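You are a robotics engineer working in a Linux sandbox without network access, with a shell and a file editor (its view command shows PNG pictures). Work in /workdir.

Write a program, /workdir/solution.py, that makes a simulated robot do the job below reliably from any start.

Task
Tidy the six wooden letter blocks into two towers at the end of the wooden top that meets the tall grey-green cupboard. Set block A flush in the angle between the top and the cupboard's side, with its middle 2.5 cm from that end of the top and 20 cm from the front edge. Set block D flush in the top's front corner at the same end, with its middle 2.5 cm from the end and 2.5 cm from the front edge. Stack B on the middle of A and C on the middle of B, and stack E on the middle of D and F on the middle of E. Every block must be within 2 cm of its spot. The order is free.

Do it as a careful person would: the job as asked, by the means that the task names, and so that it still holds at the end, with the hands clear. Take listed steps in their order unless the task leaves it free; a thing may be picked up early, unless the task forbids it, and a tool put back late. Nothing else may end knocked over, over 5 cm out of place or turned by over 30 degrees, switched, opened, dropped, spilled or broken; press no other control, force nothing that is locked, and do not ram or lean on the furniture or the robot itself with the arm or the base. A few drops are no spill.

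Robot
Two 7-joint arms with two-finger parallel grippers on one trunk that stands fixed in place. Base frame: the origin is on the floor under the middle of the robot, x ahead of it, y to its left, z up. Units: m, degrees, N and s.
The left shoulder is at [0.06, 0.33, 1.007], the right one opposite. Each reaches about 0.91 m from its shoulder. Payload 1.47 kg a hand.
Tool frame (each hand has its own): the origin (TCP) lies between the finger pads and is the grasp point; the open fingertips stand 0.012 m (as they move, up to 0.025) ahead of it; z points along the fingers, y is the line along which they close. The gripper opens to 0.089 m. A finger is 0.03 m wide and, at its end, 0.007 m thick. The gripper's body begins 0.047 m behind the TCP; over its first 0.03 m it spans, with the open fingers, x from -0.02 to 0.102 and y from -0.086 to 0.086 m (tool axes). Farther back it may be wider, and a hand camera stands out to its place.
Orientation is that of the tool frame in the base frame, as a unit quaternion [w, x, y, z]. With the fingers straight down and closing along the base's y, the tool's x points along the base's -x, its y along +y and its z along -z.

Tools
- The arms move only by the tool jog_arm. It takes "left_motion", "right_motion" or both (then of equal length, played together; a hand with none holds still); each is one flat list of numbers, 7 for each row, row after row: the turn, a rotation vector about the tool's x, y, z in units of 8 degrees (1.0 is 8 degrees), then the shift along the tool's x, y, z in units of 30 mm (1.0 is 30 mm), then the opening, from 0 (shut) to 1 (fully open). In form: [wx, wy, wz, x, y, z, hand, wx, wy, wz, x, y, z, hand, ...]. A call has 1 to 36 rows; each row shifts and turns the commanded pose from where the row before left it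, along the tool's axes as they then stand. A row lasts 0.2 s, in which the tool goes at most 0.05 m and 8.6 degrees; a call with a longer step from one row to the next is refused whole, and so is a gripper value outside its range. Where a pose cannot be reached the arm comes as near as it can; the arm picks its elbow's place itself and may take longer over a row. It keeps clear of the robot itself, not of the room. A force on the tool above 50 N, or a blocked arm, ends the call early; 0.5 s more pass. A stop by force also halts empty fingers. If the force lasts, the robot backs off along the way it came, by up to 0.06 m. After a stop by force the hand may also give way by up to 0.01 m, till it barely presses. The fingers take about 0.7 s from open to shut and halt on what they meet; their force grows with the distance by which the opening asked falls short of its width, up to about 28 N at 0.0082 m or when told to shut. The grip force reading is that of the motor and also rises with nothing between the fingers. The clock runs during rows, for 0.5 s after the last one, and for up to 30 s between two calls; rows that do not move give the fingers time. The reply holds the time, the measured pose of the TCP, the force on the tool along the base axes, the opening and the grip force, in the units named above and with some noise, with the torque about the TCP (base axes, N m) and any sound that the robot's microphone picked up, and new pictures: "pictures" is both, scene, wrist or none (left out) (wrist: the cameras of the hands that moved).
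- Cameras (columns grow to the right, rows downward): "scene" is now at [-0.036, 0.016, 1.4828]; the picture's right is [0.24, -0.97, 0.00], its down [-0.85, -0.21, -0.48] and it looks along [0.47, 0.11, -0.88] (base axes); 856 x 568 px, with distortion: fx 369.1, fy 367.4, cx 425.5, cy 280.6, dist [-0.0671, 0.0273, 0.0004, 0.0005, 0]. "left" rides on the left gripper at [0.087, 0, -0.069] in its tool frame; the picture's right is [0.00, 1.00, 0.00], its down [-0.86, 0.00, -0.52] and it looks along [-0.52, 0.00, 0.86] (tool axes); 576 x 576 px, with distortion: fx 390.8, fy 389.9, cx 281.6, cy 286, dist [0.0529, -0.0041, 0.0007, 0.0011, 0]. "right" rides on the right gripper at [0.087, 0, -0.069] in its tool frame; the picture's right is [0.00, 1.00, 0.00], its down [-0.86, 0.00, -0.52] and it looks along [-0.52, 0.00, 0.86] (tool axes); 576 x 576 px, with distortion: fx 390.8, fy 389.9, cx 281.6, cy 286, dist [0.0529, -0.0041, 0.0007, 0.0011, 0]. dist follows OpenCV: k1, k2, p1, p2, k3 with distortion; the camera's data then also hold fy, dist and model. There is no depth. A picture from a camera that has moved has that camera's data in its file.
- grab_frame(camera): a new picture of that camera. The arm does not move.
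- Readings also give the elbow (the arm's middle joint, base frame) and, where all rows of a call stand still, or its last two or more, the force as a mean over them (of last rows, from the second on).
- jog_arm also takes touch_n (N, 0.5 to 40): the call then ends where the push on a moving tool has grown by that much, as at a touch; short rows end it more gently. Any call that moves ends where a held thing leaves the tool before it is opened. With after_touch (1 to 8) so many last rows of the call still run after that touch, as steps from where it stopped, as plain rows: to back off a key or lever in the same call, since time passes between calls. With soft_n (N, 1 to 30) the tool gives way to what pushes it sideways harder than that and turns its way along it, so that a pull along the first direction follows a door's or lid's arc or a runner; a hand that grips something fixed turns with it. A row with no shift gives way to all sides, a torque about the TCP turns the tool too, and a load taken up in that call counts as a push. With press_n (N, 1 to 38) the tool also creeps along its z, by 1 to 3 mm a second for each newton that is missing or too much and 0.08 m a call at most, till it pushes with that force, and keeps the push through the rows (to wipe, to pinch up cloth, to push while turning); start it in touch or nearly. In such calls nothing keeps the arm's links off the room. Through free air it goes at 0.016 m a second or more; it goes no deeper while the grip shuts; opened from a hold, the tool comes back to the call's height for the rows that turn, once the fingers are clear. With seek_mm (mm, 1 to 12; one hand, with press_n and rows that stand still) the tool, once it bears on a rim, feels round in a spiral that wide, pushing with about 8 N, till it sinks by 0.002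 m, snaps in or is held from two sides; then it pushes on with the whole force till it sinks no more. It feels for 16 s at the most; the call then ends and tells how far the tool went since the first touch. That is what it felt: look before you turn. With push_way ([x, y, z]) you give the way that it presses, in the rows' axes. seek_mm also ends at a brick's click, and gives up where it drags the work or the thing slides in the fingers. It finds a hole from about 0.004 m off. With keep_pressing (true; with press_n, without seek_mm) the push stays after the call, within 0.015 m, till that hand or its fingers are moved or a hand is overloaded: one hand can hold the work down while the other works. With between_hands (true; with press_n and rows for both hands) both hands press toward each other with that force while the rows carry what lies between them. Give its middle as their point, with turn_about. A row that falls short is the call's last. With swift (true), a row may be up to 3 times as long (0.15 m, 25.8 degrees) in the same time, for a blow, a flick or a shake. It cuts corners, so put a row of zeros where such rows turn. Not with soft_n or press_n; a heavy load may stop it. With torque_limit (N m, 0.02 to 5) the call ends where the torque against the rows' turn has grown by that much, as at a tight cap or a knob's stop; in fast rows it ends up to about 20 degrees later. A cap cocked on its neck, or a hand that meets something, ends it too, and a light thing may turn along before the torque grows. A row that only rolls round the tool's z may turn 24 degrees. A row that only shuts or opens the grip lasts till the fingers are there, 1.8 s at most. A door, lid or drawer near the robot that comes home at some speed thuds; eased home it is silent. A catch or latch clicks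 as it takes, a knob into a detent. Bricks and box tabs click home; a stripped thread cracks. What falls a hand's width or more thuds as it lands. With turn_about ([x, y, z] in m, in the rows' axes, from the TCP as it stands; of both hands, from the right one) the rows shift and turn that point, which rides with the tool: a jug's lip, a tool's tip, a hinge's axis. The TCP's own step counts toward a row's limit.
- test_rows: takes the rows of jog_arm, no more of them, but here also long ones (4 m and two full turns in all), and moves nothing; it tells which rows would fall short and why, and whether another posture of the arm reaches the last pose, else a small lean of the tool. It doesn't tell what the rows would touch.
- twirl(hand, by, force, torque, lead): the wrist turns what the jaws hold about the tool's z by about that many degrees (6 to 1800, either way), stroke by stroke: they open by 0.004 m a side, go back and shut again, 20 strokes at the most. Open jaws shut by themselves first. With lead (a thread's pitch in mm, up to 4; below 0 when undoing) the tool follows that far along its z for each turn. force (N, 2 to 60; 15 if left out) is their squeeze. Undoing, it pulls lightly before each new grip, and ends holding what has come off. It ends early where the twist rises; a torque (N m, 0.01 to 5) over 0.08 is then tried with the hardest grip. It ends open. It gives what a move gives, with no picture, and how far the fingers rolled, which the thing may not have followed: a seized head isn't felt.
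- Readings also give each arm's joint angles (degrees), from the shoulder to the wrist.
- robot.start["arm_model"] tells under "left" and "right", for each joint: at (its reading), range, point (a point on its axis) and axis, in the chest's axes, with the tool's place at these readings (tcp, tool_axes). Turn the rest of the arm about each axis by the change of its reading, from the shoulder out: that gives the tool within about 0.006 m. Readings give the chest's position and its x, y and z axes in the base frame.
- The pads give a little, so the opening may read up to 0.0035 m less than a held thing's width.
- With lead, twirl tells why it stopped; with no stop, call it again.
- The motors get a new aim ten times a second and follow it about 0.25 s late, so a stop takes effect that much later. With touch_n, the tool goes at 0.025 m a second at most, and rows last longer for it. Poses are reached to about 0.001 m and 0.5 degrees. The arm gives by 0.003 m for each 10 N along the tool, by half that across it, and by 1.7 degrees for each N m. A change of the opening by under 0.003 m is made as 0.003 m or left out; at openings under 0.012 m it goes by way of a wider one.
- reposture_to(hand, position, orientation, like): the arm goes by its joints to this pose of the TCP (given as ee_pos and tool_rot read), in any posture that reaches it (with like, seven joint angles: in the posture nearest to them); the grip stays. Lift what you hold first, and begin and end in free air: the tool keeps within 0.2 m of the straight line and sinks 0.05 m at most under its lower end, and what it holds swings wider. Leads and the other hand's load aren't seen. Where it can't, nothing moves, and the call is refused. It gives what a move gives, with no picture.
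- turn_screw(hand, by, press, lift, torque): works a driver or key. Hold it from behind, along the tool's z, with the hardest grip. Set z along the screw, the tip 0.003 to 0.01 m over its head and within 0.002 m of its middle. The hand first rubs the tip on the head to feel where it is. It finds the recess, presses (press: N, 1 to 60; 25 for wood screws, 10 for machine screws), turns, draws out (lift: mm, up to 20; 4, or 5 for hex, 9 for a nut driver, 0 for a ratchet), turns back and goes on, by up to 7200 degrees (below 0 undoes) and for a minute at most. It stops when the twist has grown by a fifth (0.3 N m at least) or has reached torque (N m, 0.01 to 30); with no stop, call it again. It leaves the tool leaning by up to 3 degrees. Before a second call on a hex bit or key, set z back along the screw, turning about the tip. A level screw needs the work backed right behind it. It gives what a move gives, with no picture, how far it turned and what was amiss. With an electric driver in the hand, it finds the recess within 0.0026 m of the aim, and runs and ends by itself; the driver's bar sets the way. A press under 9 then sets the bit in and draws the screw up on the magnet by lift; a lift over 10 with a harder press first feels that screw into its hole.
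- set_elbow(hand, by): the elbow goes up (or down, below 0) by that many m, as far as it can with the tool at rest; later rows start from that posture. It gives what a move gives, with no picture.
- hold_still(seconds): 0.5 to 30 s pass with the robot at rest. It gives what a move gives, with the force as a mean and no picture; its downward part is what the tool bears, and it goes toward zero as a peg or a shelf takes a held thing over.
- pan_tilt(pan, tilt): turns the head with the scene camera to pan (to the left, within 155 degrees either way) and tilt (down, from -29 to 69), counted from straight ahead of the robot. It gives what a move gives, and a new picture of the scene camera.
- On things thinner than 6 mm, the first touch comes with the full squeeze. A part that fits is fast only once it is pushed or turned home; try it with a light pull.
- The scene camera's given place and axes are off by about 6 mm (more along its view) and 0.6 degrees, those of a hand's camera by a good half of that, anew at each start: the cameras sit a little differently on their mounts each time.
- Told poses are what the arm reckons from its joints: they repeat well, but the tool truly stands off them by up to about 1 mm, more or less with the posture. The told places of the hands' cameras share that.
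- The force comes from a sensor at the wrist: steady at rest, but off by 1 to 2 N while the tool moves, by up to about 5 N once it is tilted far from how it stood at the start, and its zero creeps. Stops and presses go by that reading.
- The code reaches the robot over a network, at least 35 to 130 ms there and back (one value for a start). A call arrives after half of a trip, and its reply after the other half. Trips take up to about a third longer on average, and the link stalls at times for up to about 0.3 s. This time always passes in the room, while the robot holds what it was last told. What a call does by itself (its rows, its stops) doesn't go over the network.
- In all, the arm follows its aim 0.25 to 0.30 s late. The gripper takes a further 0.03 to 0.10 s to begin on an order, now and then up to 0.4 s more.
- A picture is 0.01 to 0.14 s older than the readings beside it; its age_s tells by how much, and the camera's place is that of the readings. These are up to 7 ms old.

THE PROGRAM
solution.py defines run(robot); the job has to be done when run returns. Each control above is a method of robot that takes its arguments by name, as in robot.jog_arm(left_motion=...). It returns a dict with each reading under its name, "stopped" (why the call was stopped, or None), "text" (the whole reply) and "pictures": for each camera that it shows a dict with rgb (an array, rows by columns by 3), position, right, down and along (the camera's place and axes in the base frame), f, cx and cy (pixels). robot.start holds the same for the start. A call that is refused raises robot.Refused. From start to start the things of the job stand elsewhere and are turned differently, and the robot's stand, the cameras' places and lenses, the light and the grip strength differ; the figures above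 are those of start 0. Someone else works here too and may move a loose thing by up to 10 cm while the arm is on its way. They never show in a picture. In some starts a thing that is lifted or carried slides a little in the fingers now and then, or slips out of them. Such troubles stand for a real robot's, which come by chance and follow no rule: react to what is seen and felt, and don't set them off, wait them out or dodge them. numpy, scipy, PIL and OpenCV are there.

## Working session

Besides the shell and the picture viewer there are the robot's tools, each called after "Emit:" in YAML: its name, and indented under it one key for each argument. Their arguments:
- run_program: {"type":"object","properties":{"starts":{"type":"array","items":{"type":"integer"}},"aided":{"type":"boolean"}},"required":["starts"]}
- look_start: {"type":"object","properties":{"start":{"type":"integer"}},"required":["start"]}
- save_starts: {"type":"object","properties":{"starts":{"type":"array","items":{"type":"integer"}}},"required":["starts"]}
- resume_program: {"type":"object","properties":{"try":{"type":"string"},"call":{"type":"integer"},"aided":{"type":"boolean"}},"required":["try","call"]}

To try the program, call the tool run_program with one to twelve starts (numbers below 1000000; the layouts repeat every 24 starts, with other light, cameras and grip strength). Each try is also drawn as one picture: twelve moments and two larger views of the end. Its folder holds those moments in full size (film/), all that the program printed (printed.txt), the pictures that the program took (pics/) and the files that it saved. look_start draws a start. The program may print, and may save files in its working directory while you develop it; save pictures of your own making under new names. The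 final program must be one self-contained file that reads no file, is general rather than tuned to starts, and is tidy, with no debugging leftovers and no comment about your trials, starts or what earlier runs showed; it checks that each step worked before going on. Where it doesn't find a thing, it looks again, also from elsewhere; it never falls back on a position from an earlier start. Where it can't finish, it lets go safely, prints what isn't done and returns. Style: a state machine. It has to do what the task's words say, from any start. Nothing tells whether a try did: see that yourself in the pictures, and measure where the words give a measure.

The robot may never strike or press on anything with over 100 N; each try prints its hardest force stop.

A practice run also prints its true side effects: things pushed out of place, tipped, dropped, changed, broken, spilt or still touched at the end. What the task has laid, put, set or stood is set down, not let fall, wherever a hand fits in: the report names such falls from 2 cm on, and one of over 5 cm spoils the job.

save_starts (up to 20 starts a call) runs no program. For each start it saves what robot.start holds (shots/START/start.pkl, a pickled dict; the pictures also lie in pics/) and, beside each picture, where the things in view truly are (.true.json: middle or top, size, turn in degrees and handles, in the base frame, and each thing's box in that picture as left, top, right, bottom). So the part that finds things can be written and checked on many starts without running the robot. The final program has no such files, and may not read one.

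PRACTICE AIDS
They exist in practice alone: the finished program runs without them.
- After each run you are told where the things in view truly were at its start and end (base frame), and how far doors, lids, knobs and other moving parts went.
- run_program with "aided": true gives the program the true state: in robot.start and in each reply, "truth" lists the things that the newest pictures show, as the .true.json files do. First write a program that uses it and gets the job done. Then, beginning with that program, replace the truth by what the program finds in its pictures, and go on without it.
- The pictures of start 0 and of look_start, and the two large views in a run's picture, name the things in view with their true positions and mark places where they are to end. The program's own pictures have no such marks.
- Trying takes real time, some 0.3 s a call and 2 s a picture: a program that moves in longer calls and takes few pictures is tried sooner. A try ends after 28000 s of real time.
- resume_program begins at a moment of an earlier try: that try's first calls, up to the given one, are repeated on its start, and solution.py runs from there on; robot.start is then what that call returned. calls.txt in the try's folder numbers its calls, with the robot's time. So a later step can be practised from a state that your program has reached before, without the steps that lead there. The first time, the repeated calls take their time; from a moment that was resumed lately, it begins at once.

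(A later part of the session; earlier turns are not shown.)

```bash
cd /workdir && ls dev dev/src runs && wc -l dev/src/*.py && cat dev/src/00_head.py dev/src/10_view.py
```

```text
dev:
avg.pkl
build.sh
e1.py
e2.py
e3.py
exp_lib.py
kin.py
m1.png
m2.png
mont.py
o1.txt
o2.txt
shape.py
sol.py
src
t1.py
t2.py
t3.py
t4.py
t5.py
t6.py
vis0.py
wrap.py

dev/src:
00_head.py
10_view.py
20_letters.py
40_room.py
45_survey.py
50_arm.py
60_hands.py

runs:
003_start0
004_start3
005_start3
006_start0
006_start20
006_start3
   74 dev/src/00_head.py
   65 dev/src/10_view.py
  130 dev/src/20_letters.py
   50 dev/src/40_room.py
  137 dev/src/45_survey.py
  403 dev/src/50_arm.py
   44 dev/src/60_hands.py
  903 total
"""Stack six letter blocks into two towers at the cupboard end of a wooden top.

The robot first measures the top, the cupboard, the blocks and the things around them, and
calibrates its hand cameras on the blocks' letters. A state machine then moves one block at a
time, looking before each grasp, before each set-down and after it. Every move is checked against
a model of the arm and the room. Lengths are in metres and angles in radians, in the base frame.
"""
import itertools
from dataclasses import dataclass, replace
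from functools import cached_property

import cv2
import numpy as np
from scipy import ndimage
from scipy.optimize import least_squares
from scipy.spatial.transform import Rotation

HANDS = ("left", "right")
DEG = np.pi / 180
UP = np.array([0.0, 0.0, 1.0])

SIDE = 0.04    # edge of a block
PANEL = 0.030  # edge of the coloured panel that bears the letter

# Each tower from the bottom up, with its middle's distance from the front edge and from the end.
TOWERS = {"ABC": (0.20, 0.025), "DEF": (0.025, 0.025)}
LETTERS = "".join(TOWERS)


# ---------------------------------------------------------------------------- geometry

def turn(vector):
    """Rotation matrix of a rotation vector."""
    return cv2.Rodrigues(np.asarray(vector, float))[0]


def turn_of(matrix):
    """Rotation vector of a rotation matrix."""
    return Rotation.from_matrix(matrix).as_rotvec()


def yawed(angle):
    return turn(UP * angle)


def wrap(angle, period=2 * np.pi):
    return (angle + period / 2) % period - period / 2


def length(vector):
    return np.linalg.norm(vector, axis=-1)


def lattice(*axes):
    """All combinations of the axes' values, as an array with one more dimension."""
    return np.stack(np.meshgrid(*axes, indexing="ij"), axis=-1)


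def box_distance(points, centre, axes, half):
    """Signed distance of points from a box."""
    excess = np.abs((points - centre) @ axes) - half
    return length(np.maximum(excess, 0)) + np.minimum(excess.max(axis=-1), 0)


@dataclass
class Block:
    centre: np.ndarray
    yaw: float

    @property
    def axes(self):
        return yawed(self.yaw)


# ---------------------------------------------------------------------------- pictures

class View:
    """A picture with its camera. `mount` corrects the told camera: a shift and a turn."""

    def __init__(self, camera, picture, mount):
        self.camera, self.picture, self.mount = camera, picture, mount
        self.rgb = picture["rgb"].astype(np.float32)
        self.focal = np.array([picture["f"], picture.get("fy", picture["f"])])
        self.middle = np.array([picture["cx"], picture["cy"]])
        self.dist = np.asarray(picture.get("dist", np.zeros(5)), float)
        told = np.column_stack([picture[axis] for axis in ("right", "down", "along")])
        self.told_axes = Rotation.from_matrix(told).as_matrix()

    @property
    def position(self):
        return self.picture["position"] + self.told_axes @ self.mount[:3]

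    @property
    def axes(self):
        return self.told_axes @ turn(self.mount[3:])

    @cached_property
    def warmth(self):
        """Red over blue: high on wood, in light and shade alike."""
        return np.log((self.rgb[..., 0] + 10) / (self.rgb[..., 2] + 10))

    @cached_property
    def usable(self):
        """1 where the picture shows the room, 0 on and next to the black fingers."""
        dark = cv2.blur(self.rgb.max(axis=2), (7, 7)) < 0.4 * np.percentile(self.rgb, 75)
        dark = cv2.morphologyEx(dark.astype(np.uint8), cv2.MORPH_OPEN, np.ones((9, 9)))
        return 1 - cv2.dilate(dark, np.ones((13, 13))).astype(np.float32)

    def project(self, points):
        """Pixels of points; far outside the picture for those out of view."""
        local = (points - self.position) @ self.axes
        depth = np.maximum(local[..., 2], 1e-3)
        x, y = (np.clip(local[..., i] / depth, -3, 3) for i in (0, 1))
        k1, k2, p1, p2, k3 = self.dist
        r2 = np.minimum(x * x + y * y, 3.0)
        gain = 1 + r2 * (k1 + r2 * (k2 + r2 * k3))
        bent = np.stack([x * gain + 2 * p1 * x * y + p2 * (r2 + 2 * x * x),
                         y * gain + 2 * p2 * x * y + p1 * (r2 + 2 * y * y)], axis=-1)
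        return np.where(local[..., 2:] > 1e-3, bent * self.focal + self.middle, -1e3)

    def sample(self, points, image=None):
        """The picture (or an image like it) at points; zero outside it."""
        image = self.rgb if image is None else image
        pixels = self.project(points).astype(np.float32)
        values = cv2.remap(image, pixels.reshape(pixels.shape[0], -1, 2), None, cv2.INTER_LINEAR)
        return values.reshape(points.shape[:-1] + image.shape[2:])

    def lift(self, pixels, height):
        """The points at this height that the pixels show."""
        ideal = cv2.undistortPoints(((pixels - self.middle) / self.focal).reshape(-1, 1, 2),
                                    np.eye(3), self.dist)[:, 0]
        rays = np.column_stack([ideal, np.ones(len(ideal))]) @ self.axes.T
        return self.position + rays * ((height - self.position[2]) / rays[:, 2:])


def flat_grid(x, y, height):
    return lattice(x, y, [height])[:, :, 0]
```

```bash
cd /workdir && cat dev/src/20_letters.py
```

```text
# ---------------------------------------------------------------------------- letters

def arc(x, y, rx, ry, start, end):
    angles = np.linspace(start, end, 14) * DEG
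    return list(zip(x + rx * np.cos(angles), y + ry * np.sin(angles)))


# The letters' strokes in mm from the panel's middle, x to the right and y up.
STROKES = {
    "A": [[(-10.6, -14), (0, 14), (10.2, -14)], [(-6, -4), (6, -4)]],
    "B": [[(-8, -14), (-8, 14)], [(-7, 10), *arc(2.5, 5.2, 4.6, 4.8, 90, -90), (-7, 0.4)],
          [*arc(3, -4.8, 5.5, 5.2, 90, -90), (-7, -10)]],
    "C": [arc(0.7, 0, 9.6, 10.7, 41, 322)],
    "D": [[(-8.2, -14), (-8.2, 14)], [(-7, 10), *arc(0.6, 0, 8.2, 10, 90, -90), (-7, -10)]],
    "E": [[(-7, -14), (-7, 14)], [(-7, 10.2), (7.7, 10.2)], [(-7, 0.1), (6.6, 0.1)],
          [(-7, -10.2), (8.4, -10.2)]],
    "F": [[(-6.2, -14), (-6.2, 14)], [(-6, 10.2), (7.1, 10.2)], [(-6, -1.2), (6.7, -1.2)]],
}
STROKE_WIDTH, LETTER_HEIGHT = 4.6, 25.0
FACE_MM = np.arange(-18.0, 18.5)
FACE = flat_grid(FACE_MM / 1000, FACE_MM / 1000, 0.0)  # sample points on a block's top
IN_PANEL = (np.abs(FACE[..., :2]).max(axis=-1) < PANEL / 2 - 0.0015).ravel()


def draw_face(strokes):
    """Three patterns on FACE, as columns: plain wood, the panel and the letter."""
    fine = lattice(*[np.arange(-18.4, 18.5, 0.2)] * 2)
    ink = np.zeros(fine.shape[:2], np.uint8)
    for stroke in strokes:
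        corners = np.round((np.array(stroke)[:, ::-1] + 18.4) * 5).astype(np.int32)
        cv2.polylines(ink, [corners], False, 1, round(STROKE_WIDTH * 5))
    ink[np.abs(fine[..., 1]) > LETTER_HEIGHT / 2] = 0
    panel = np.abs(fine).max(axis=-1) < PANEL * 500
    return np.column_stack([ndimage.gaussian_filter(layer.astype(float), 4)[2::5, 2::5].ravel()
                            for layer in (np.ones_like(ink), panel, ink)])


def standardised(values, axis=-1):
    values = values - values.mean(axis=axis, keepdims=True)
    return values / (np.linalg.norm(values, axis=axis, keepdims=True) + 1e-6)


PATTERNS = {letter: draw_face(strokes) for letter, strokes in STROKES.items()}
BASES = {letter: np.linalg.qr(pattern)[0] for letter, pattern in PATTERNS.items()}


@dataclass
class Sighting:
    """A letter panel seen on a block's top."""
    letter: str
    block: Block
    size: float     # apparent size over the true size
    quality: float  # share of the face's contrast that panel and letter explain
    legibility: float

    @property
    def clear(self):
        needed = 0.45 if self.quality > 0.88 and self.letter == "F" else 0.75  # F is white on cream
        return self.quality > 0.72 and self.legibility > needed and abs(self.size - 1) < 0.13


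def face_colours(view, height, x, y, yaw, size=1.0):
    return view.sample(size * FACE @ yawed(yaw).T + [x, y, height]).reshape(-1, 3).astype(float)


def legibility(colours, letter):
    """How well the inside of a panel matches a letter, up to 1."""
    return standardised(colours[IN_PANEL, 1:].sum(axis=1)) @ standardised(PATTERNS[letter][IN_PANEL, 2])


def fit_panel(view, height, letter, guess):
    """Align a letter's pattern with the picture, from a guess of x, y and yaw."""
    basis = BASES[letter]
    unit = np.array([0.001, 0.001, 0.05, 0.05])

    def misfit(pose):
        colours = face_colours(view, height, *pose)
        return (colours - basis @ (basis.T @ colours)).ravel() / (length(colours.std(axis=0)) + 1)

    pose = np.array([*guess, 1.0])
    for _ in range(12):
        slopes = np.column_stack([misfit(pose + step) - misfit(pose - step)
                                  for step in np.diag(0.25 * unit)]) / 0.5
        change = np.clip(np.linalg.lstsq(slopes, -misfit(pose), rcond=None)[0], -1.5, 1.5)
        pose += change * unit
        if np.abs(change).max() < 0.02:
            break
    return Sighting(letter, Block(np.array([*pose[:2], height - SIDE / 2]), wrap(pose[2])), pose[3],
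                    quality=1 - np.sum(misfit(pose) ** 2) / len(basis),
                    legibility=legibility(face_colours(view, height, *pose), letter))


def read_panel(view, height, spot):
    """The letter panel that best fits the picture within a few mm of a spot."""
    span, size = np.arange(-24, 25) / 1000, len(FACE_MM)
    patch = flat_grid(span, span, 0.0)
    yaws = np.arange(0, 360, 7.5) * DEG
    blue = view.sample(np.array([patch @ yawed(yaw).T for yaw in yaws]) + [*spot, height])[..., 2]
    windows = np.lib.stride_tricks.sliding_window_view(blue, (size, size), axis=(1, 2))
    windows = standardised(windows.reshape(*windows.shape[:3], -1))
    scores = np.array([length(windows @ BASES[letter][:, 1:].astype(np.float32))
                       for letter in LETTERS])
    letter, yaw, i, j = np.unravel_index(scores.argmax(), scores.shape)
    if scores.max() < 0.6:
        return None
    offset = yawed(yaws[yaw]) @ patch[i + size // 2, j + size // 2]
    seen = fit_panel(view, height, LETTERS[letter], (*(spot + offset[:2]), yaws[yaw]))
    # A faint letter hardly counts beside the panel's rim, so read it again without the rim.
    poses = [(*seen.block.centre[:2], seen.block.yaw + k * np.pi / 2) for k in range(4)]
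    faces = [face_colours(view, height, *pose, seen.size) for pose in poses]
    letter, k = max(itertools.product(LETTERS, range(4)),
                    key=lambda choice: legibility(faces[choice[1]], choice[0]))
    return seen if (letter, k) == (seen.letter, 0) else fit_panel(view, height, letter, poses[k])


def find_panels(view, height, middle, reach):
    """The letter panels that lie at this height within `reach` of `middle`."""
    step = 0.002
    span = np.arange(-reach - 0.03, reach + 0.03, step)
    grid = flat_grid(middle[0] + span, middle[1] + span, height)
    blue = np.log(np.maximum(view.sample(grid)[..., 2], 50))
    radius = length(lattice(*[np.arange(-15, 16) * step] * 2))
    disc, ring = radius < 0.014, (radius > 0.022) & (radius < 0.03)
    paler = cv2.filter2D(blue, -1, disc / disc.sum() - ring / ring.sum())
    peaks = np.argwhere((paler == ndimage.maximum_filter(paler, 11)) & (paler > 0.15))
    peaks = sorted(map(tuple, peaks), key=lambda peak: -paler[peak])[:24]
    seen = (read_panel(view, height, grid[peak][:2]) for peak in peaks)
    return [sighting for sighting in seen if sighting and sighting.clear]
```

```bash
cd /workdir && cat dev/src/40_room.py dev/src/45_survey.py
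```

```text
# ---------------------------------------------------------------------------- the room

CELL = 0.01
MAP_LOW, MAP_HIGH = np.array([-0.02, 0.0, 0.0]), np.array([0.56, 0.90, 0.13])


class Room:
    """What is known of the furniture. The top's own frame has its origin at the front corner next
    to the cupboard, x into the depth and y away from the cupboard."""

    def __init__(self, corner, yaw):
        self.corner, self.yaw = np.array(corner, float), yaw
        self.cupboard_front = 0.0  # until it is measured, the cupboard may be as deep as the top
        self.gaps = None           # distance from the other things on the top, cell by cell

    @property
    def height(self):
        return self.corner[2]

    def to_base(self, points):
        return np.asarray(points, float) @ yawed(self.yaw).T + self.corner

    def to_top(self, points):
        return (points - self.corner) @ yawed(self.yaw)

    def spot(self, letter):
        """Where a block's middle is to end."""
        tower = next(tower for tower in TOWERS if letter in tower)
        return self.to_base([*TOWERS[tower], SIDE * (tower.index(letter) + 0.5)])

    def distance(self, points, blocks=()):
        """Distance of points from the top, the cupboard, the things on the top and these blocks."""
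        local = self.to_top(points)
        x, y, z = local.T
        nearest = np.minimum(z, np.hypot(np.maximum(self.cupboard_front - x, 0), np.maximum(y, 0)))
        nearest = np.minimum(nearest, self.clutter_distance(local))
        for block in blocks:
            nearest = np.minimum(nearest, box_distance(points, block.centre, block.axes, SIDE / 2))
        return nearest

    def clutter_distance(self, local):
        inside = np.clip(local, MAP_LOW, MAP_HIGH)
        beyond = length(local - inside)
        if self.gaps is None:
            return beyond
        cells = (inside - MAP_LOW) / CELL
        gap = ndimage.map_coordinates(self.gaps, cells.T, order=1, mode="nearest")
        return np.hypot(gap, beyond)


def find_height(pairs):
    """The height of the level plane on which pairs of pictures agree best, or None."""
    def detail(view):
        grey = np.log(view.rgb.mean(axis=2) + 10)
        band = cv2.GaussianBlur(grey, (0, 0), 1.5) - cv2.GaussianBlur(grey, (0, 0), 5)
        return view.usable * band / (np.sqrt(cv2.GaussianBlur(band * band, (0, 0), 8)) + 0.004)

    heights = np.arange(0.55, min(first.position[2] for first, _ in pairs) - 0.15, 0.004)
    agreement = np.zeros(len(heights))
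    for first, second in pairs:
        rows, columns = first.rgb.shape[:2]
        pixels = lattice(np.arange(2, columns, 4), np.arange(2, rows, 4)).reshape(-1, 2)
        here, there = detail(first)[pixels[:, 1], pixels[:, 0]], detail(second)
        rays = first.lift(pixels, first.position[2] - 1) - first.position
        for i, height in enumerate(heights):
            points = first.position + rays * (first.position[2] - height)
            agreement[i] += np.mean(here * second.sample(points, there)) / len(pairs)
    return heights[agreement.argmax()] if agreement.max() - np.median(agreement) > 0.02 else None


def find_corner(view, height):
    """Roughly, the front corner at which the wooden top ends on the right, as a Room; or None."""
    step, best, room = 0.004, 0.1, None
    for yaw in np.arange(-15, 16, 3) * DEG:
        grid = flat_grid(np.arange(0.1, 1.1, step), np.arange(-0.7, 0.8, step), height) @ yawed(yaw).T
        warmth = view.sample(grid, view.warmth)
        across = np.repeat([[-1 / 4], [1 / 4]], 4, axis=0)
        front = cv2.filter2D(warmth, -1, across * np.full((1, 90), 1 / 90), anchor=(0, 4))
        end = cv2.filter2D(warmth, -1, across.T * np.full((35, 1), 1 / 35), anchor=(4, 0))
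        score = np.sqrt(np.maximum(front, 0) * np.maximum(end, 0))
        if score.max() > best:
            best, room = score.max(), Room(grid[np.unravel_index(score.argmax(), score.shape)], yaw)
    return room


def find_cupboard_front(view, room):
    """How far behind the top's front edge the grey-green doors give way to the cupboard's side."""
    depths = np.arange(-0.08, 0.3, 0.002)
    side = room.to_base(lattice(depths, [0.0], np.arange(0.05, 0.25, 0.005))[:, 0])
    colours = np.log(view.sample(side) + 10)
    redness = np.median(colours[..., 0] - colours[..., 1], axis=1)
    rise = ndimage.correlate1d(redness, np.repeat([-1 / 20, 1 / 20], 20), mode="nearest")
    return max(depths[rise.argmax()] - 0.01, 0.0) if rise.max() > 0.02 else None


def map_clutter(views, room, blocks):
    """For each cell above the top, its distance from things other than these blocks. A cell
    counts as taken unless some picture shows bare wood, or a block, through it."""
    cells = room.to_base(lattice(*[np.arange(low, high + CELL / 2, CELL)
                                   for low, high in zip(MAP_LOW, MAP_HIGH)]))
    taken = np.ones(cells.shape[:3], bool)
    for view in views:
        top = cells[3:, 1:, 0]
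        on_top = view.sample(top, view.warmth)[view.sample(top, view.usable) > 0.99]
        if len(on_top) < 200:
            continue
        wood = cv2.blur(view.warmth, (3, 3)) > 0.82 * np.percentile(on_top, 70) - 0.1
        clear_to = 2 * wood * view.usable  # how far each pixel's ray is known to run free
        for block in sorted(blocks, key=lambda block: -length(block.centre - view.position)):
            outline = view.project(block.centre + 1.35 * BLOCK_HULL @ block.axes.T)
            if outline.min() > -500:
                cv2.fillConvexPoly(clear_to, cv2.convexHull(outline.astype(np.int32)),
                                   length(block.centre - view.position) + SIDE)
        taken &= view.sample(cells, cv2.erode(clear_to, None)) < length(cells - view.position)
    taken[:5] = taken[:, :4] = False  # beyond the edges the pictures show floor and cupboard
    standing = np.logical_and.accumulate(ndimage.maximum_filter(taken, (3, 3, 1)), axis=2) & taken
    solid = ndimage.binary_opening(standing, np.ones((2, 2, 2)))
    # Things at the back may have wooden lids, which look like the top: fill in over and behind them.
    back = round((0.28 - MAP_LOW[0]) / CELL)
    solid[back:] = np.logical_or.accumulate(ndimage.maximum_filter(solid[back:], (1, 1, 5)), axis=0)
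    return ndimage.distance_transform_edt(~solid) * CELL - CELL / 2


def edge_points(view, room, axis, stations):
    """Points where the wood begins, across the front edge (axis 0) or the end (axis 1)."""
    if room.to_top(view.position)[axis] < 0.04:
        return np.empty((0, 3))  # from outside, the top's own rim would show as wood too
    across = np.arange(-0.03, 0.05, 0.0004)
    strips = flat_grid(stations, across, 0.0)
    strips = room.to_base(strips if axis else strips[..., [1, 0, 2]])
    rise = ndimage.gaussian_filter1d(view.sample(strips, view.warmth), 3, axis=1, order=1)
    rise *= ndimage.minimum_filter1d(view.sample(strips, view.usable), 21, axis=1) > 0.99
    return strips[np.arange(len(stations)), rise.argmax(axis=1)][rise.max(axis=1) > 0.015]


def fit_edges(views, room):
    """The Room that fits the top's two edges in these views, or None if they show too little."""
    front = np.vstack([edge_points(view, room, 0, np.arange(0.02, 0.5, 0.005)) for view in views])
    end = np.vstack([edge_points(view, room, 1, np.arange(0.03, 0.2, 0.003)) for view in views])
    if min(len(front), len(end)) < 15:
        return None

    def candidate(values):
        return Room([*values[:2], room.height], values[2])

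    def misfit(values):
        return np.r_[candidate(values).to_top(front)[:, 0], candidate(values).to_top(end)[:, 1]]

    values = [*room.to_base([np.median(room.to_top(front)[:, 0]),
                             np.median(room.to_top(end)[:, 1]), 0])[:2], room.yaw]
    for loss, scale in (("soft_l1", 0.001), ("cauchy", 0.0007)):
        values = least_squares(misfit, values, loss=loss, f_scale=scale).x
    on_line = np.abs(misfit(values)) < 0.002
    shares = on_line[:len(front)].mean(), on_line[len(front):].mean()
    return candidate(values) if min(shares) > 0.5 else None


def calibrate(records, mounts, height):
    """Correct the cameras' mounts in place, so that their sightings of the letters agree.
    `records` holds (view, sighting) pairs. Returns the top's height and the misfit in pixels."""
    square = flat_grid([-PANEL / 2, PANEL / 2], [-PANEL / 2, PANEL / 2], 0.0).reshape(-1, 3)
    first_seen = {seen.letter: seen.block for _, seen in reversed(records)}
    letters, cameras = list(first_seen), list(mounts)
    pixels = [view.project(seen.block.centre + UP * SIDE / 2 + seen.size * square @ seen.block.axes.T)
              for view, seen in records]
    spread = np.tile([0.004, 0.004, 0.005] + [0.4 * DEG] * 3, len(cameras))

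    def misfit(values):
        for camera, mount in zip(cameras, (values[1:1 + len(spread)] * spread).reshape(-1, 6)):
            mounts[camera][:] = mount
        places = dict(zip(letters, values[1 + len(spread):].reshape(-1, 3)))
        errors = []
        for (view, seen), found in zip(records, pixels):
            x, y, yaw = places[seen.letter]
            yaw = seen.block.yaw + wrap(yaw - seen.block.yaw, np.pi / 2)
            error = view.project(square @ yawed(yaw).T + [x, y, values[0] + SIDE]) - found
            errors += [error.mean(axis=0), 0.3 * (error - error.mean(axis=0)).ravel()]
        return np.r_[np.concatenate(errors), 0.3 * values[1:1 + len(spread)]]

    values = np.concatenate([[height], np.concatenate([mounts[c] for c in cameras]) / spread]
                            + [[*first_seen[l].centre[:2], first_seen[l].yaw] for l in letters])
    for loss in ("soft_l1", "cauchy"):
        values = least_squares(misfit, values, loss=loss, f_scale=1.0, x_scale="jac", max_nfev=40).x
    errors = misfit(values)[:-len(spread)].reshape(-1, 10)[:, :2]
    return values[0], np.median(length(errors))
```

```bash
cd /workdir && cat dev/src/50_arm.py
```

```text
# ---------------------------------------------------------------------------- arms and routes

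ROW_SHIFT, ROW_TURN, MAX_ROWS = 0.03, 8 * DEG, 36
FULL_OPENING = 0.089
GRASP_OPENING = 0.060
CLEARANCE = 0.002  # least gap between the padded model of the arm and anything else


@dataclass
class Pose:
    """A tool pose with level jaws. The camera's side faces `heading`; the wrist leans that way."""
    position: np.ndarray
    heading: float
    lean: float = 0.0

    @property
    def axes(self):
        return yawed(self.heading) @ turn([0, self.lean, 0]) @ np.diag([1.0, -1.0, -1.0])

    @property
    def facing(self):
        return np.array([np.cos(self.heading), np.sin(self.heading), 0.0])

    def shifted(self, by):
        return replace(self, position=self.position + by)

    def at_height(self, z):
        return self.shifted(UP * (z - self.position[2]))


def between(start, end, step=ROW_SHIFT):
    """The poses, one for each row, that lead from start to end."""
    shift, spin, tip = end.position - start.position, end.heading - start.heading, end.lean - start.lean
    count = int(np.ceil(max(length(shift) / step, np.hypot(spin, tip) / ROW_TURN) - 1e-6))
    return [Pose(start.position + shift * t, start.heading + spin * t, start.lean + tip * t)
            for t in np.arange(1, count + 1) / max(count, 1)]


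def fingertip_reach(opening):
    return np.interp(opening, [0.04, 0.062, FULL_OPENING], [0.0245, 0.021, 0.012])


def hand_spheres(opening):
    """The hand as spheres (x, y, z, radius) in the tool frame; all but the fingers are padded."""
    tip, half = fingertip_reach(opening), opening / 2
    one_side = [(x, half + 0.0035, tip - back, 0.004)
                for x in (-0.012, 0, 0.012) for back in (0.004, 0.012)]
    one_side += [(x, half + 0.007, tip - back, 0.008)
                 for x in (-0.009, 0.009) for back in (0.02, 0.032, 0.044)]
    one_side += [(0, half + 0.008, tip - 0.058, 0.021), (0, half + 0.03, -0.07, 0.018),  # linkage
                 (0.004, 0.028, -0.072, 0.03), (0, 0.014, -0.11, 0.04), (0, 0.014, -0.14, 0.042),
                 (0, 0.015, -0.17, 0.044), (0, 0, -0.21, 0.048), (0, 0.008, -0.25, 0.05),  # wrist
                 (-0.052, 0.012, -0.089, 0.011), (-0.052, 0.012, -0.116, 0.011),  # box on the back
                 (0.093, 0.006, -0.079, 0.023), (0.06, 0, -0.11, 0.014)]  # camera and its strut
    return np.vstack([one_side, np.array(one_side) * [1, -1, 1, 1]])


# The forearm as spheres: along it from the wrist, along the wrist's bending axis, padded radius.
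FOREARM = np.array([(0, 0.022, 0.05), (0, -0.05, 0.052), (-0.04, -0.06, 0.04), (-0.07, -0.054, 0.04),
                    (-0.1, -0.036, 0.042), (-0.14, 0, 0.054), (-0.2, 0, 0.054), (-0.26, 0, 0.06),
                    (-0.34, 0, 0.15)])
# A held block as points on its edges, a little inside so that it may rest on its support.
BLOCK_HULL = lattice(*[np.linspace(-1, 1, 3) * (SIDE / 2 - 0.003)] * 3).reshape(-1, 3)


class Arm:
    """One arm's kinematics, and where its hand was last reported."""

    def __init__(self, hand, start):
        model = start["arm_model"][hand]
        chest, origin = np.array(start["chest axes"]).T, np.array(start["chest position"])
        self.hand = hand
        self.reference = np.radians(model["at"])
        self.limits = np.radians(model["range"]).T + [[6 * DEG], [-6 * DEG]]
        self.pivots = np.array(model["point"]) @ chest.T + origin
        self.hinges = np.array(model["axis"]) @ chest.T
        self.hinges /= length(self.hinges)[:, None]
        self.tcp = chest @ model["tcp"] + origin
        self.tool_axes = chest @ np.array(model["tool_axes"]).T
        self.shoulder, elbow, wrist = self.pivots[[0, 3, 4]]
        self.span = length(elbow - self.shoulder) + length(wrist - elbow) - 0.012
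        self.wrist_back = (self.tcp - wrist) @ self.tool_axes[:, 2]
        self.wrist_aside = length(np.cross(self.tcp - wrist, self.tool_axes[:, 2]))
        self.read(start)
        picture = start["pictures"][hand]
        self.eye = (picture["position"] - self.pose.position) @ self.axes
        self.gaze = (picture["along"] - 0.2 * picture["down"]) @ self.axes  # clear of the fingers

    def read(self, reply):
        w, *xyz = reply[f"{self.hand}_tool_rot"]
        self.axes = Rotation.from_quat([*xyz, w]).as_matrix()
        self.pose = Pose(np.array(reply[f"{self.hand}_ee_pos"]),
                         heading=np.arctan2(self.axes[0, 1], -self.axes[1, 1]),
                         lean=np.arctan2(-self.axes[2, 0], -self.axes[2, 2]))
        self.joints = np.radians(reply[f"{self.hand}_joint angles"])
        self.width = reply[f"{self.hand}_grip_width"]

    def chain(self, joints):
        """The TCP, the tool's axes, and each joint's pivot and hinge."""
        axes, origin = np.eye(3), np.zeros(3)
        pivots, hinges = np.empty((7, 3)), np.empty((7, 3))
        for i, angle in enumerate(joints - self.reference):
            pivots[i], hinges[i] = axes @ self.pivots[i] + origin, axes @ self.hinges[i]
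            axes = axes @ turn(self.hinges[i] * angle)
            origin = pivots[i] - axes @ self.pivots[i]
        return axes @ self.tcp + origin, axes @ self.tool_axes, pivots, hinges

    def reaches(self, pose):
        along = pose.axes[:, 2]
        way = pose.position - self.wrist_back * along - self.shoulder
        return np.hypot(way @ along, length(np.cross(way, along)) - self.wrist_aside) < self.span

    def step(self, joints, pose):
        """The joints at a nearby pose, by the least motion, and the forearm's spheres; or None."""
        goal_axes = pose.axes
        for _ in range(8):
            tcp, axes, pivots, hinges = self.chain(joints)
            error = np.r_[pose.position - tcp, 0.3 * turn_of(goal_axes @ axes.T)]
            if length(error) < 0.001:
                break
            slopes = np.vstack([np.cross(hinges, tcp - pivots).T, 0.3 * hinges.T])
            joints = joints + slopes.T @ np.linalg.solve(slopes @ slopes.T + 1e-5 * np.eye(6), error)
        else:
            return None
        forward = hinges[4] * np.sign(hinges[4] @ (pivots[4] - pivots[3]))
        return joints, pivots[4] + FOREARM[:, :2] @ np.array([forward, hinges[5]])

    def homeward(self, point):
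        """The level direction from a point to the shoulder."""
        way = (self.shoulder - point) * [1, 1, 0]
        return way / length(way)

    def looking_at(self, point, heading, lean, distance):
        pose = Pose(point, heading, lean)
        return pose.shifted(-pose.axes @ (self.eye + distance * self.gaze / length(self.gaze)))


@dataclass
class Route:
    """A checked chain of poses, and the arm's state at its end."""
    poses: list
    end: Pose
    joints: np.ndarray


class Pilot:
    """Finds routes for one arm among given blocks, with a given opening and load."""

    def __init__(self, arm, room, blocks, opening, load=None):
        self.arm, self.room, self.blocks, self.load = arm, room, list(blocks), load
        self.spheres = hand_spheres(opening)
        if load is not None:
            hull = BLOCK_HULL @ turn([0, load.lean, 0]).T + load.offset
            self.spheres = np.vstack([self.spheres, np.column_stack([hull, np.zeros(len(hull))])])

    def gaps(self, pose):
        centres = self.spheres[:, :3] @ pose.axes.T + pose.position
        return self.room.distance(centres, self.blocks) - self.spheres[:, 3]

    def fits(self, pose):
        return self.arm.reaches(pose) and self.gaps(pose).min() > CLEARANCE

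    def here(self):
        return Route([], self.arm.pose, self.arm.joints)

    def straight(self, before, *stops, step=ROW_SHIFT):
        """The route that follows `before` straight through these stops, or None. A part that
        starts too close to something may move as long as it comes no closer."""
        poses, last = [], before.end
        for stop in stops:
            poses += between(last, stop, step)
            last = stop
        allowed = np.minimum(self.gaps(before.end) - 0.001, CLEARANCE)
        for pose in reversed(poses):
            if not self.arm.reaches(pose) or (self.gaps(pose) < allowed).any():
                return None
        joints, forearm = self.arm.step(before.joints, before.end) or (before.joints, None)
        if forearm is None:
            return None
        allowed = np.minimum(self.room.distance(forearm) - FOREARM[:, 2] - 0.001, CLEARANCE)
        low, high = np.minimum(self.arm.limits[0], joints), np.maximum(self.arm.limits[1], joints)
        for pose in poses:
            joints, forearm = self.arm.step(joints, pose) or (joints, None)
            if (forearm is None or (joints < low - DEG).any() or (joints > high + DEG).any()
                    or (self.room.distance(forearm) - FOREARM[:, 2] < allowed).any()):
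                return None
        return Route(poses, last, joints)

    def travel(self, before, goal):
        """A route to the goal that stays as low as it can, turning the wrist whichever way works,
        directly or by way of the top's front strip, where the hand has room to turn."""
        if not self.fits(goal):
            return None
        start = before.end
        short = wrap(goal.heading - start.heading)
        strip_y = np.clip(self.room.to_top(self.arm.shoulder)[1], 0.2, 0.42)
        for detour, rise in itertools.product((False, True), (0.0, 0.03, 0.06, 0.1, 0.14)):
            z = max(start.position[2], goal.position[2]) + rise
            for spin in (short, short - np.copysign(2 * np.pi, short)):
                end = replace(goal, heading=start.heading + spin)
                strip = Pose(self.room.to_base([0.07, strip_y, 0]), start.heading).at_height(z)
                via = [strip, replace(strip, heading=end.heading)] if detour else []
                route = self.straight(before, start.at_height(z), *via, end.at_height(z), end)
                if route:
                    return route
        return None


# ---------------------------------------------------------------------------- planning a move

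LEANS = np.array([0, 13, 26, 33, 40, -13, -26, -38]) * DEG
TWISTS = np.array([0, *np.outer(np.arange(4, 33, 4), [1, -1]).ravel()]) * DEG
CARRY_RISE = SIDE + 0.008  # takes a held block, or the fingers, just over the other blocks
NEARLY_DOWN = 0.007        # the last stretch above a support, which is made slowly
LOOK_RISE = 0.075


@dataclass
class Grip:
    """How a block sits in the hand: the lean at which it is level, and its middle in the tool."""
    lean: float
    offset: np.ndarray

    @classmethod
    def leaning(cls, lean):
        """The deepest grip at this lean that keeps the fingertips off the block's support."""
        lowest = fingertip_reach(SIDE) * np.cos(lean) + 0.016 * abs(np.sin(lean))
        return cls(lean, np.array([0, 0, (lowest + 0.005 - SIDE / 2) / np.cos(lean)]))

    def pose(self, block):
        """The tool's pose on a block, with the camera's side toward the block's own x."""
        pose = Pose(block.centre, block.yaw, self.lean)
        return pose.shifted(-pose.axes @ self.offset)


GRIPS = [Grip.leaning(lean) for lean in LEANS]


@dataclass
class Move:
    """One block's way from `source` to `target`. Their yaws are the hand's headings."""
    letter: str
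    arm: Arm
    grip: Grip
    source: Block
    target: Block


def sides(block):
    return [replace(block, yaw=block.yaw + k * np.pi / 2) for k in range(4)]


def facing_like(pose, other):
    """The pose with its heading unwound to lie nearest the other's."""
    return replace(pose, heading=other.heading + wrap(pose.heading - other.heading))


class Planner:
    """Chooses the arm, the grip and the routes for moving one block among the others."""

    def __init__(self, arms, room, blocks, letter):
        self.arms, self.room, self.letter = list(arms), room, letter
        self.others = [block for name, block in blocks.items() if name != letter]

    def empty(self, arm, *also):
        return Pilot(arm, self.room, [*self.others, *also], GRASP_OPENING)

    def loaded(self, arm, grip):
        return Pilot(arm, self.room, self.others, SIDE, grip)

    @staticmethod
    def above(pilot, pose, rise):
        """A pose this much higher, drawn back toward the shoulder as far as needed; or None."""
        home = pilot.arm.homeward(pose.position)
        raised = (pose.shifted(UP * rise + home * back) for back in (0, 0.02, 0.04, 0.06))
        return next(filter(pilot.fits, raised), None)

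    # The legs of a move. Each continues a route, and gives None where there is no way.

    def to_block(self, arm, before, grip, block):
        pilot = self.empty(arm, block)
        lookout = self.above(pilot, grip.pose(block), LOOK_RISE)
        return lookout and pilot.travel(before, lookout)

    def onto_block(self, arm, before, grip, block):
        grasp = facing_like(grip.pose(block), before.end)
        return self.empty(arm, block).straight(before, grasp.shifted(UP * CARRY_RISE), grasp)

    def to_target(self, arm, before, grip, target):
        """Lift the block, and bring it to where the camera sees the support under it."""
        pilot, pose = self.loaded(arm, grip), grip.pose(target)
        eye = pose.position + pose.axes @ arm.eye - target.centre
        slope = (eye[2] + SIDE / 2) / max(eye @ pose.facing - SIDE / 2, 0.01)
        hover = self.above(pilot, pose, np.clip(SIDE * slope + 0.004, 0.03, 0.07))
        lifted = self.above(pilot, before.end, max(
            self.room.height + SIDE / 2 + CARRY_RISE - (before.end.position + before.end.axes @ grip.offset)[2],
            0.012))
        lift = hover and lifted and pilot.straight(before, before.end.shifted(UP * 0.012), lifted)
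        carry = lift and pilot.travel(lift, hover)
        return carry and replace(carry, poses=lift.poses + carry.poses)

    def onto_target(self, arm, before, grip, target):
        """To just above the support, with the block level."""
        pose = facing_like(grip.pose(target), before.end)
        return self.loaded(arm, grip).straight(before, pose.shifted(UP * 0.016),
                                               pose.shifted(UP * NEARLY_DOWN))

    def off_block(self, arm, before, block):
        """Take the open fingers off a block, upward or else sideways, to where it can be seen."""
        pilot, pose = self.empty(arm, block), before.end
        for way in (UP * CARRY_RISE, pose.facing * 0.045 + UP * 0.012):
            lookout = self.above(pilot, pose.shifted(way), LOOK_RISE - way[2])
            route = lookout and pilot.straight(before, pose.shifted(way), lookout)
            if route:
                return route
        return None

    def rehearse_setting(self, arm, before, grip, target):
        route = self.to_target(arm, before, grip, target)
        route = route and self.onto_target(arm, route, grip, target)
        route = route and self.empty(arm).straight(route, route.end.shifted(-UP * NEARLY_DOWN))
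        return route and self.off_block(arm, route, target)

    # The choices, each with a cost.

    def tightness(self, arm, grip, block):
        """A cost for the hand's nearness to other things at a block; None where it doesn't fit."""
        pilot, pose = self.empty(arm), grip.pose(block)
        if not pilot.fits(pose):
            return None
        centres = pilot.spheres[:, :3] @ pose.axes.T + pose.position
        off_support = centres[:, 2] - pilot.spheres[:, 3] > block.centre[2] - SIDE / 2 + 0.016
        return 200 * max(0.014 - pilot.gaps(pose)[off_support].min(), 0)

    def grasps(self, arm, grip, block):
        costs = [(self.tightness(arm, grip, side), side) for side in sides(block)]
        return [(cost + 0.2 * abs(wrap(side.yaw - arm.pose.heading)), side)
                for cost, side in costs if cost is not None]

    def settings(self, arm, grip, target, twists=TWISTS):
        """Ways to set a block on a target: square to it, or twisted where the reach needs that."""
        found = []
        for twist in twists:
            corner_out = SIDE / 2 * (np.cos(twist) + abs(np.sin(twist)))
            off_end = max(corner_out + 0.001 - self.room.to_top(target.centre)[1], 0)
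            centre = target.centre + yawed(self.room.yaw) @ [0, off_end, 0]
            for side in sides(Block(centre, target.yaw + twist)):
                cost = self.tightness(arm, grip, side)
                if cost is not None:
                    found.append((cost + abs(twist) / DEG, side))
            if len(found) >= 8:
                break
        return sorted(found, key=lambda choice: choice[0])

    def plan(self, source, target, busy=None, twists=TWISTS):
        """The cheapest Move from source to target that works all the way, or None."""
        options = []
        for arm, grip in itertools.product(self.arms, GRIPS):
            grasps = self.grasps(arm, grip, source)
            settings = self.settings(arm, grip, target, twists) if grasps else []
            beside_cupboard = self.room.to_top(arm.shoulder)[1] < 0
            base = abs(grip.lean) + (grip.lean < 0) + (arm is not busy) + 0.5 * beside_cupboard
            options += [(base + cost_a + cost_b + 0.2 * abs(wrap(a.yaw - b.yaw)),
                         Move(self.letter, arm, grip, a, b))
                        for (cost_a, a), (cost_b, b) in itertools.product(grasps, settings)]
        picked, failures = {}, {}
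        for _, move in sorted(options, key=lambda option: option[0]):
            arm, grip = move.arm, move.grip
            grasp, setting = (arm.hand, grip.lean, move.source.yaw), (arm.hand, grip.lean, move.target.yaw)
            if failures.get(setting, 0) >= 2:
                continue
            if grasp not in picked:
                route = self.to_block(arm, self.empty(arm).here(), grip, move.source)
                picked[grasp] = route and self.onto_block(arm, route, grip, move.source)
            if picked[grasp]:
                if self.rehearse_setting(arm, picked[grasp], grip, move.target):
                    return move
                failures[setting] = failures.get(setting, 0) + 1
        return None

    def free_places(self, source, target):
        """Roomy places on the top, clear of the towers, the handiest first."""
        grid = flat_grid(np.arange(0.07, 0.25, 0.03), np.arange(0.13, 0.5, 0.03), SIDE / 2).reshape(-1, 3)
        room_around = self.room.clutter_distance(grid)
        grid = self.room.to_base(grid)
        for block in self.others:
            room_around = np.minimum(room_around, length((grid - block.centre)[:, :2]) - SIDE / 2)
        cost = (length(grid - source.centre) + 1.5 * length(grid - target.centre)
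                - 3 * np.minimum(room_around, 0.1))
        return [Block(grid[i], self.room.yaw) for i in np.argsort(cost) if room_around[i] > 0.05]

    def plan_relay(self, source, target, busy=None):
        """A Move to a free place from which the block can go on to the target, or None."""
        places = self.free_places(source, target)
        for place in places[:6] + places[6::4][:6]:
            for yaw in (0, 22 * DEG, -22 * DEG):
                halfway = replace(place, yaw=place.yaw + yaw)
                first = self.plan(source, halfway, busy, twists=[0.0])
                if first and self.plan(halfway, target):
                    return first
        return None
```

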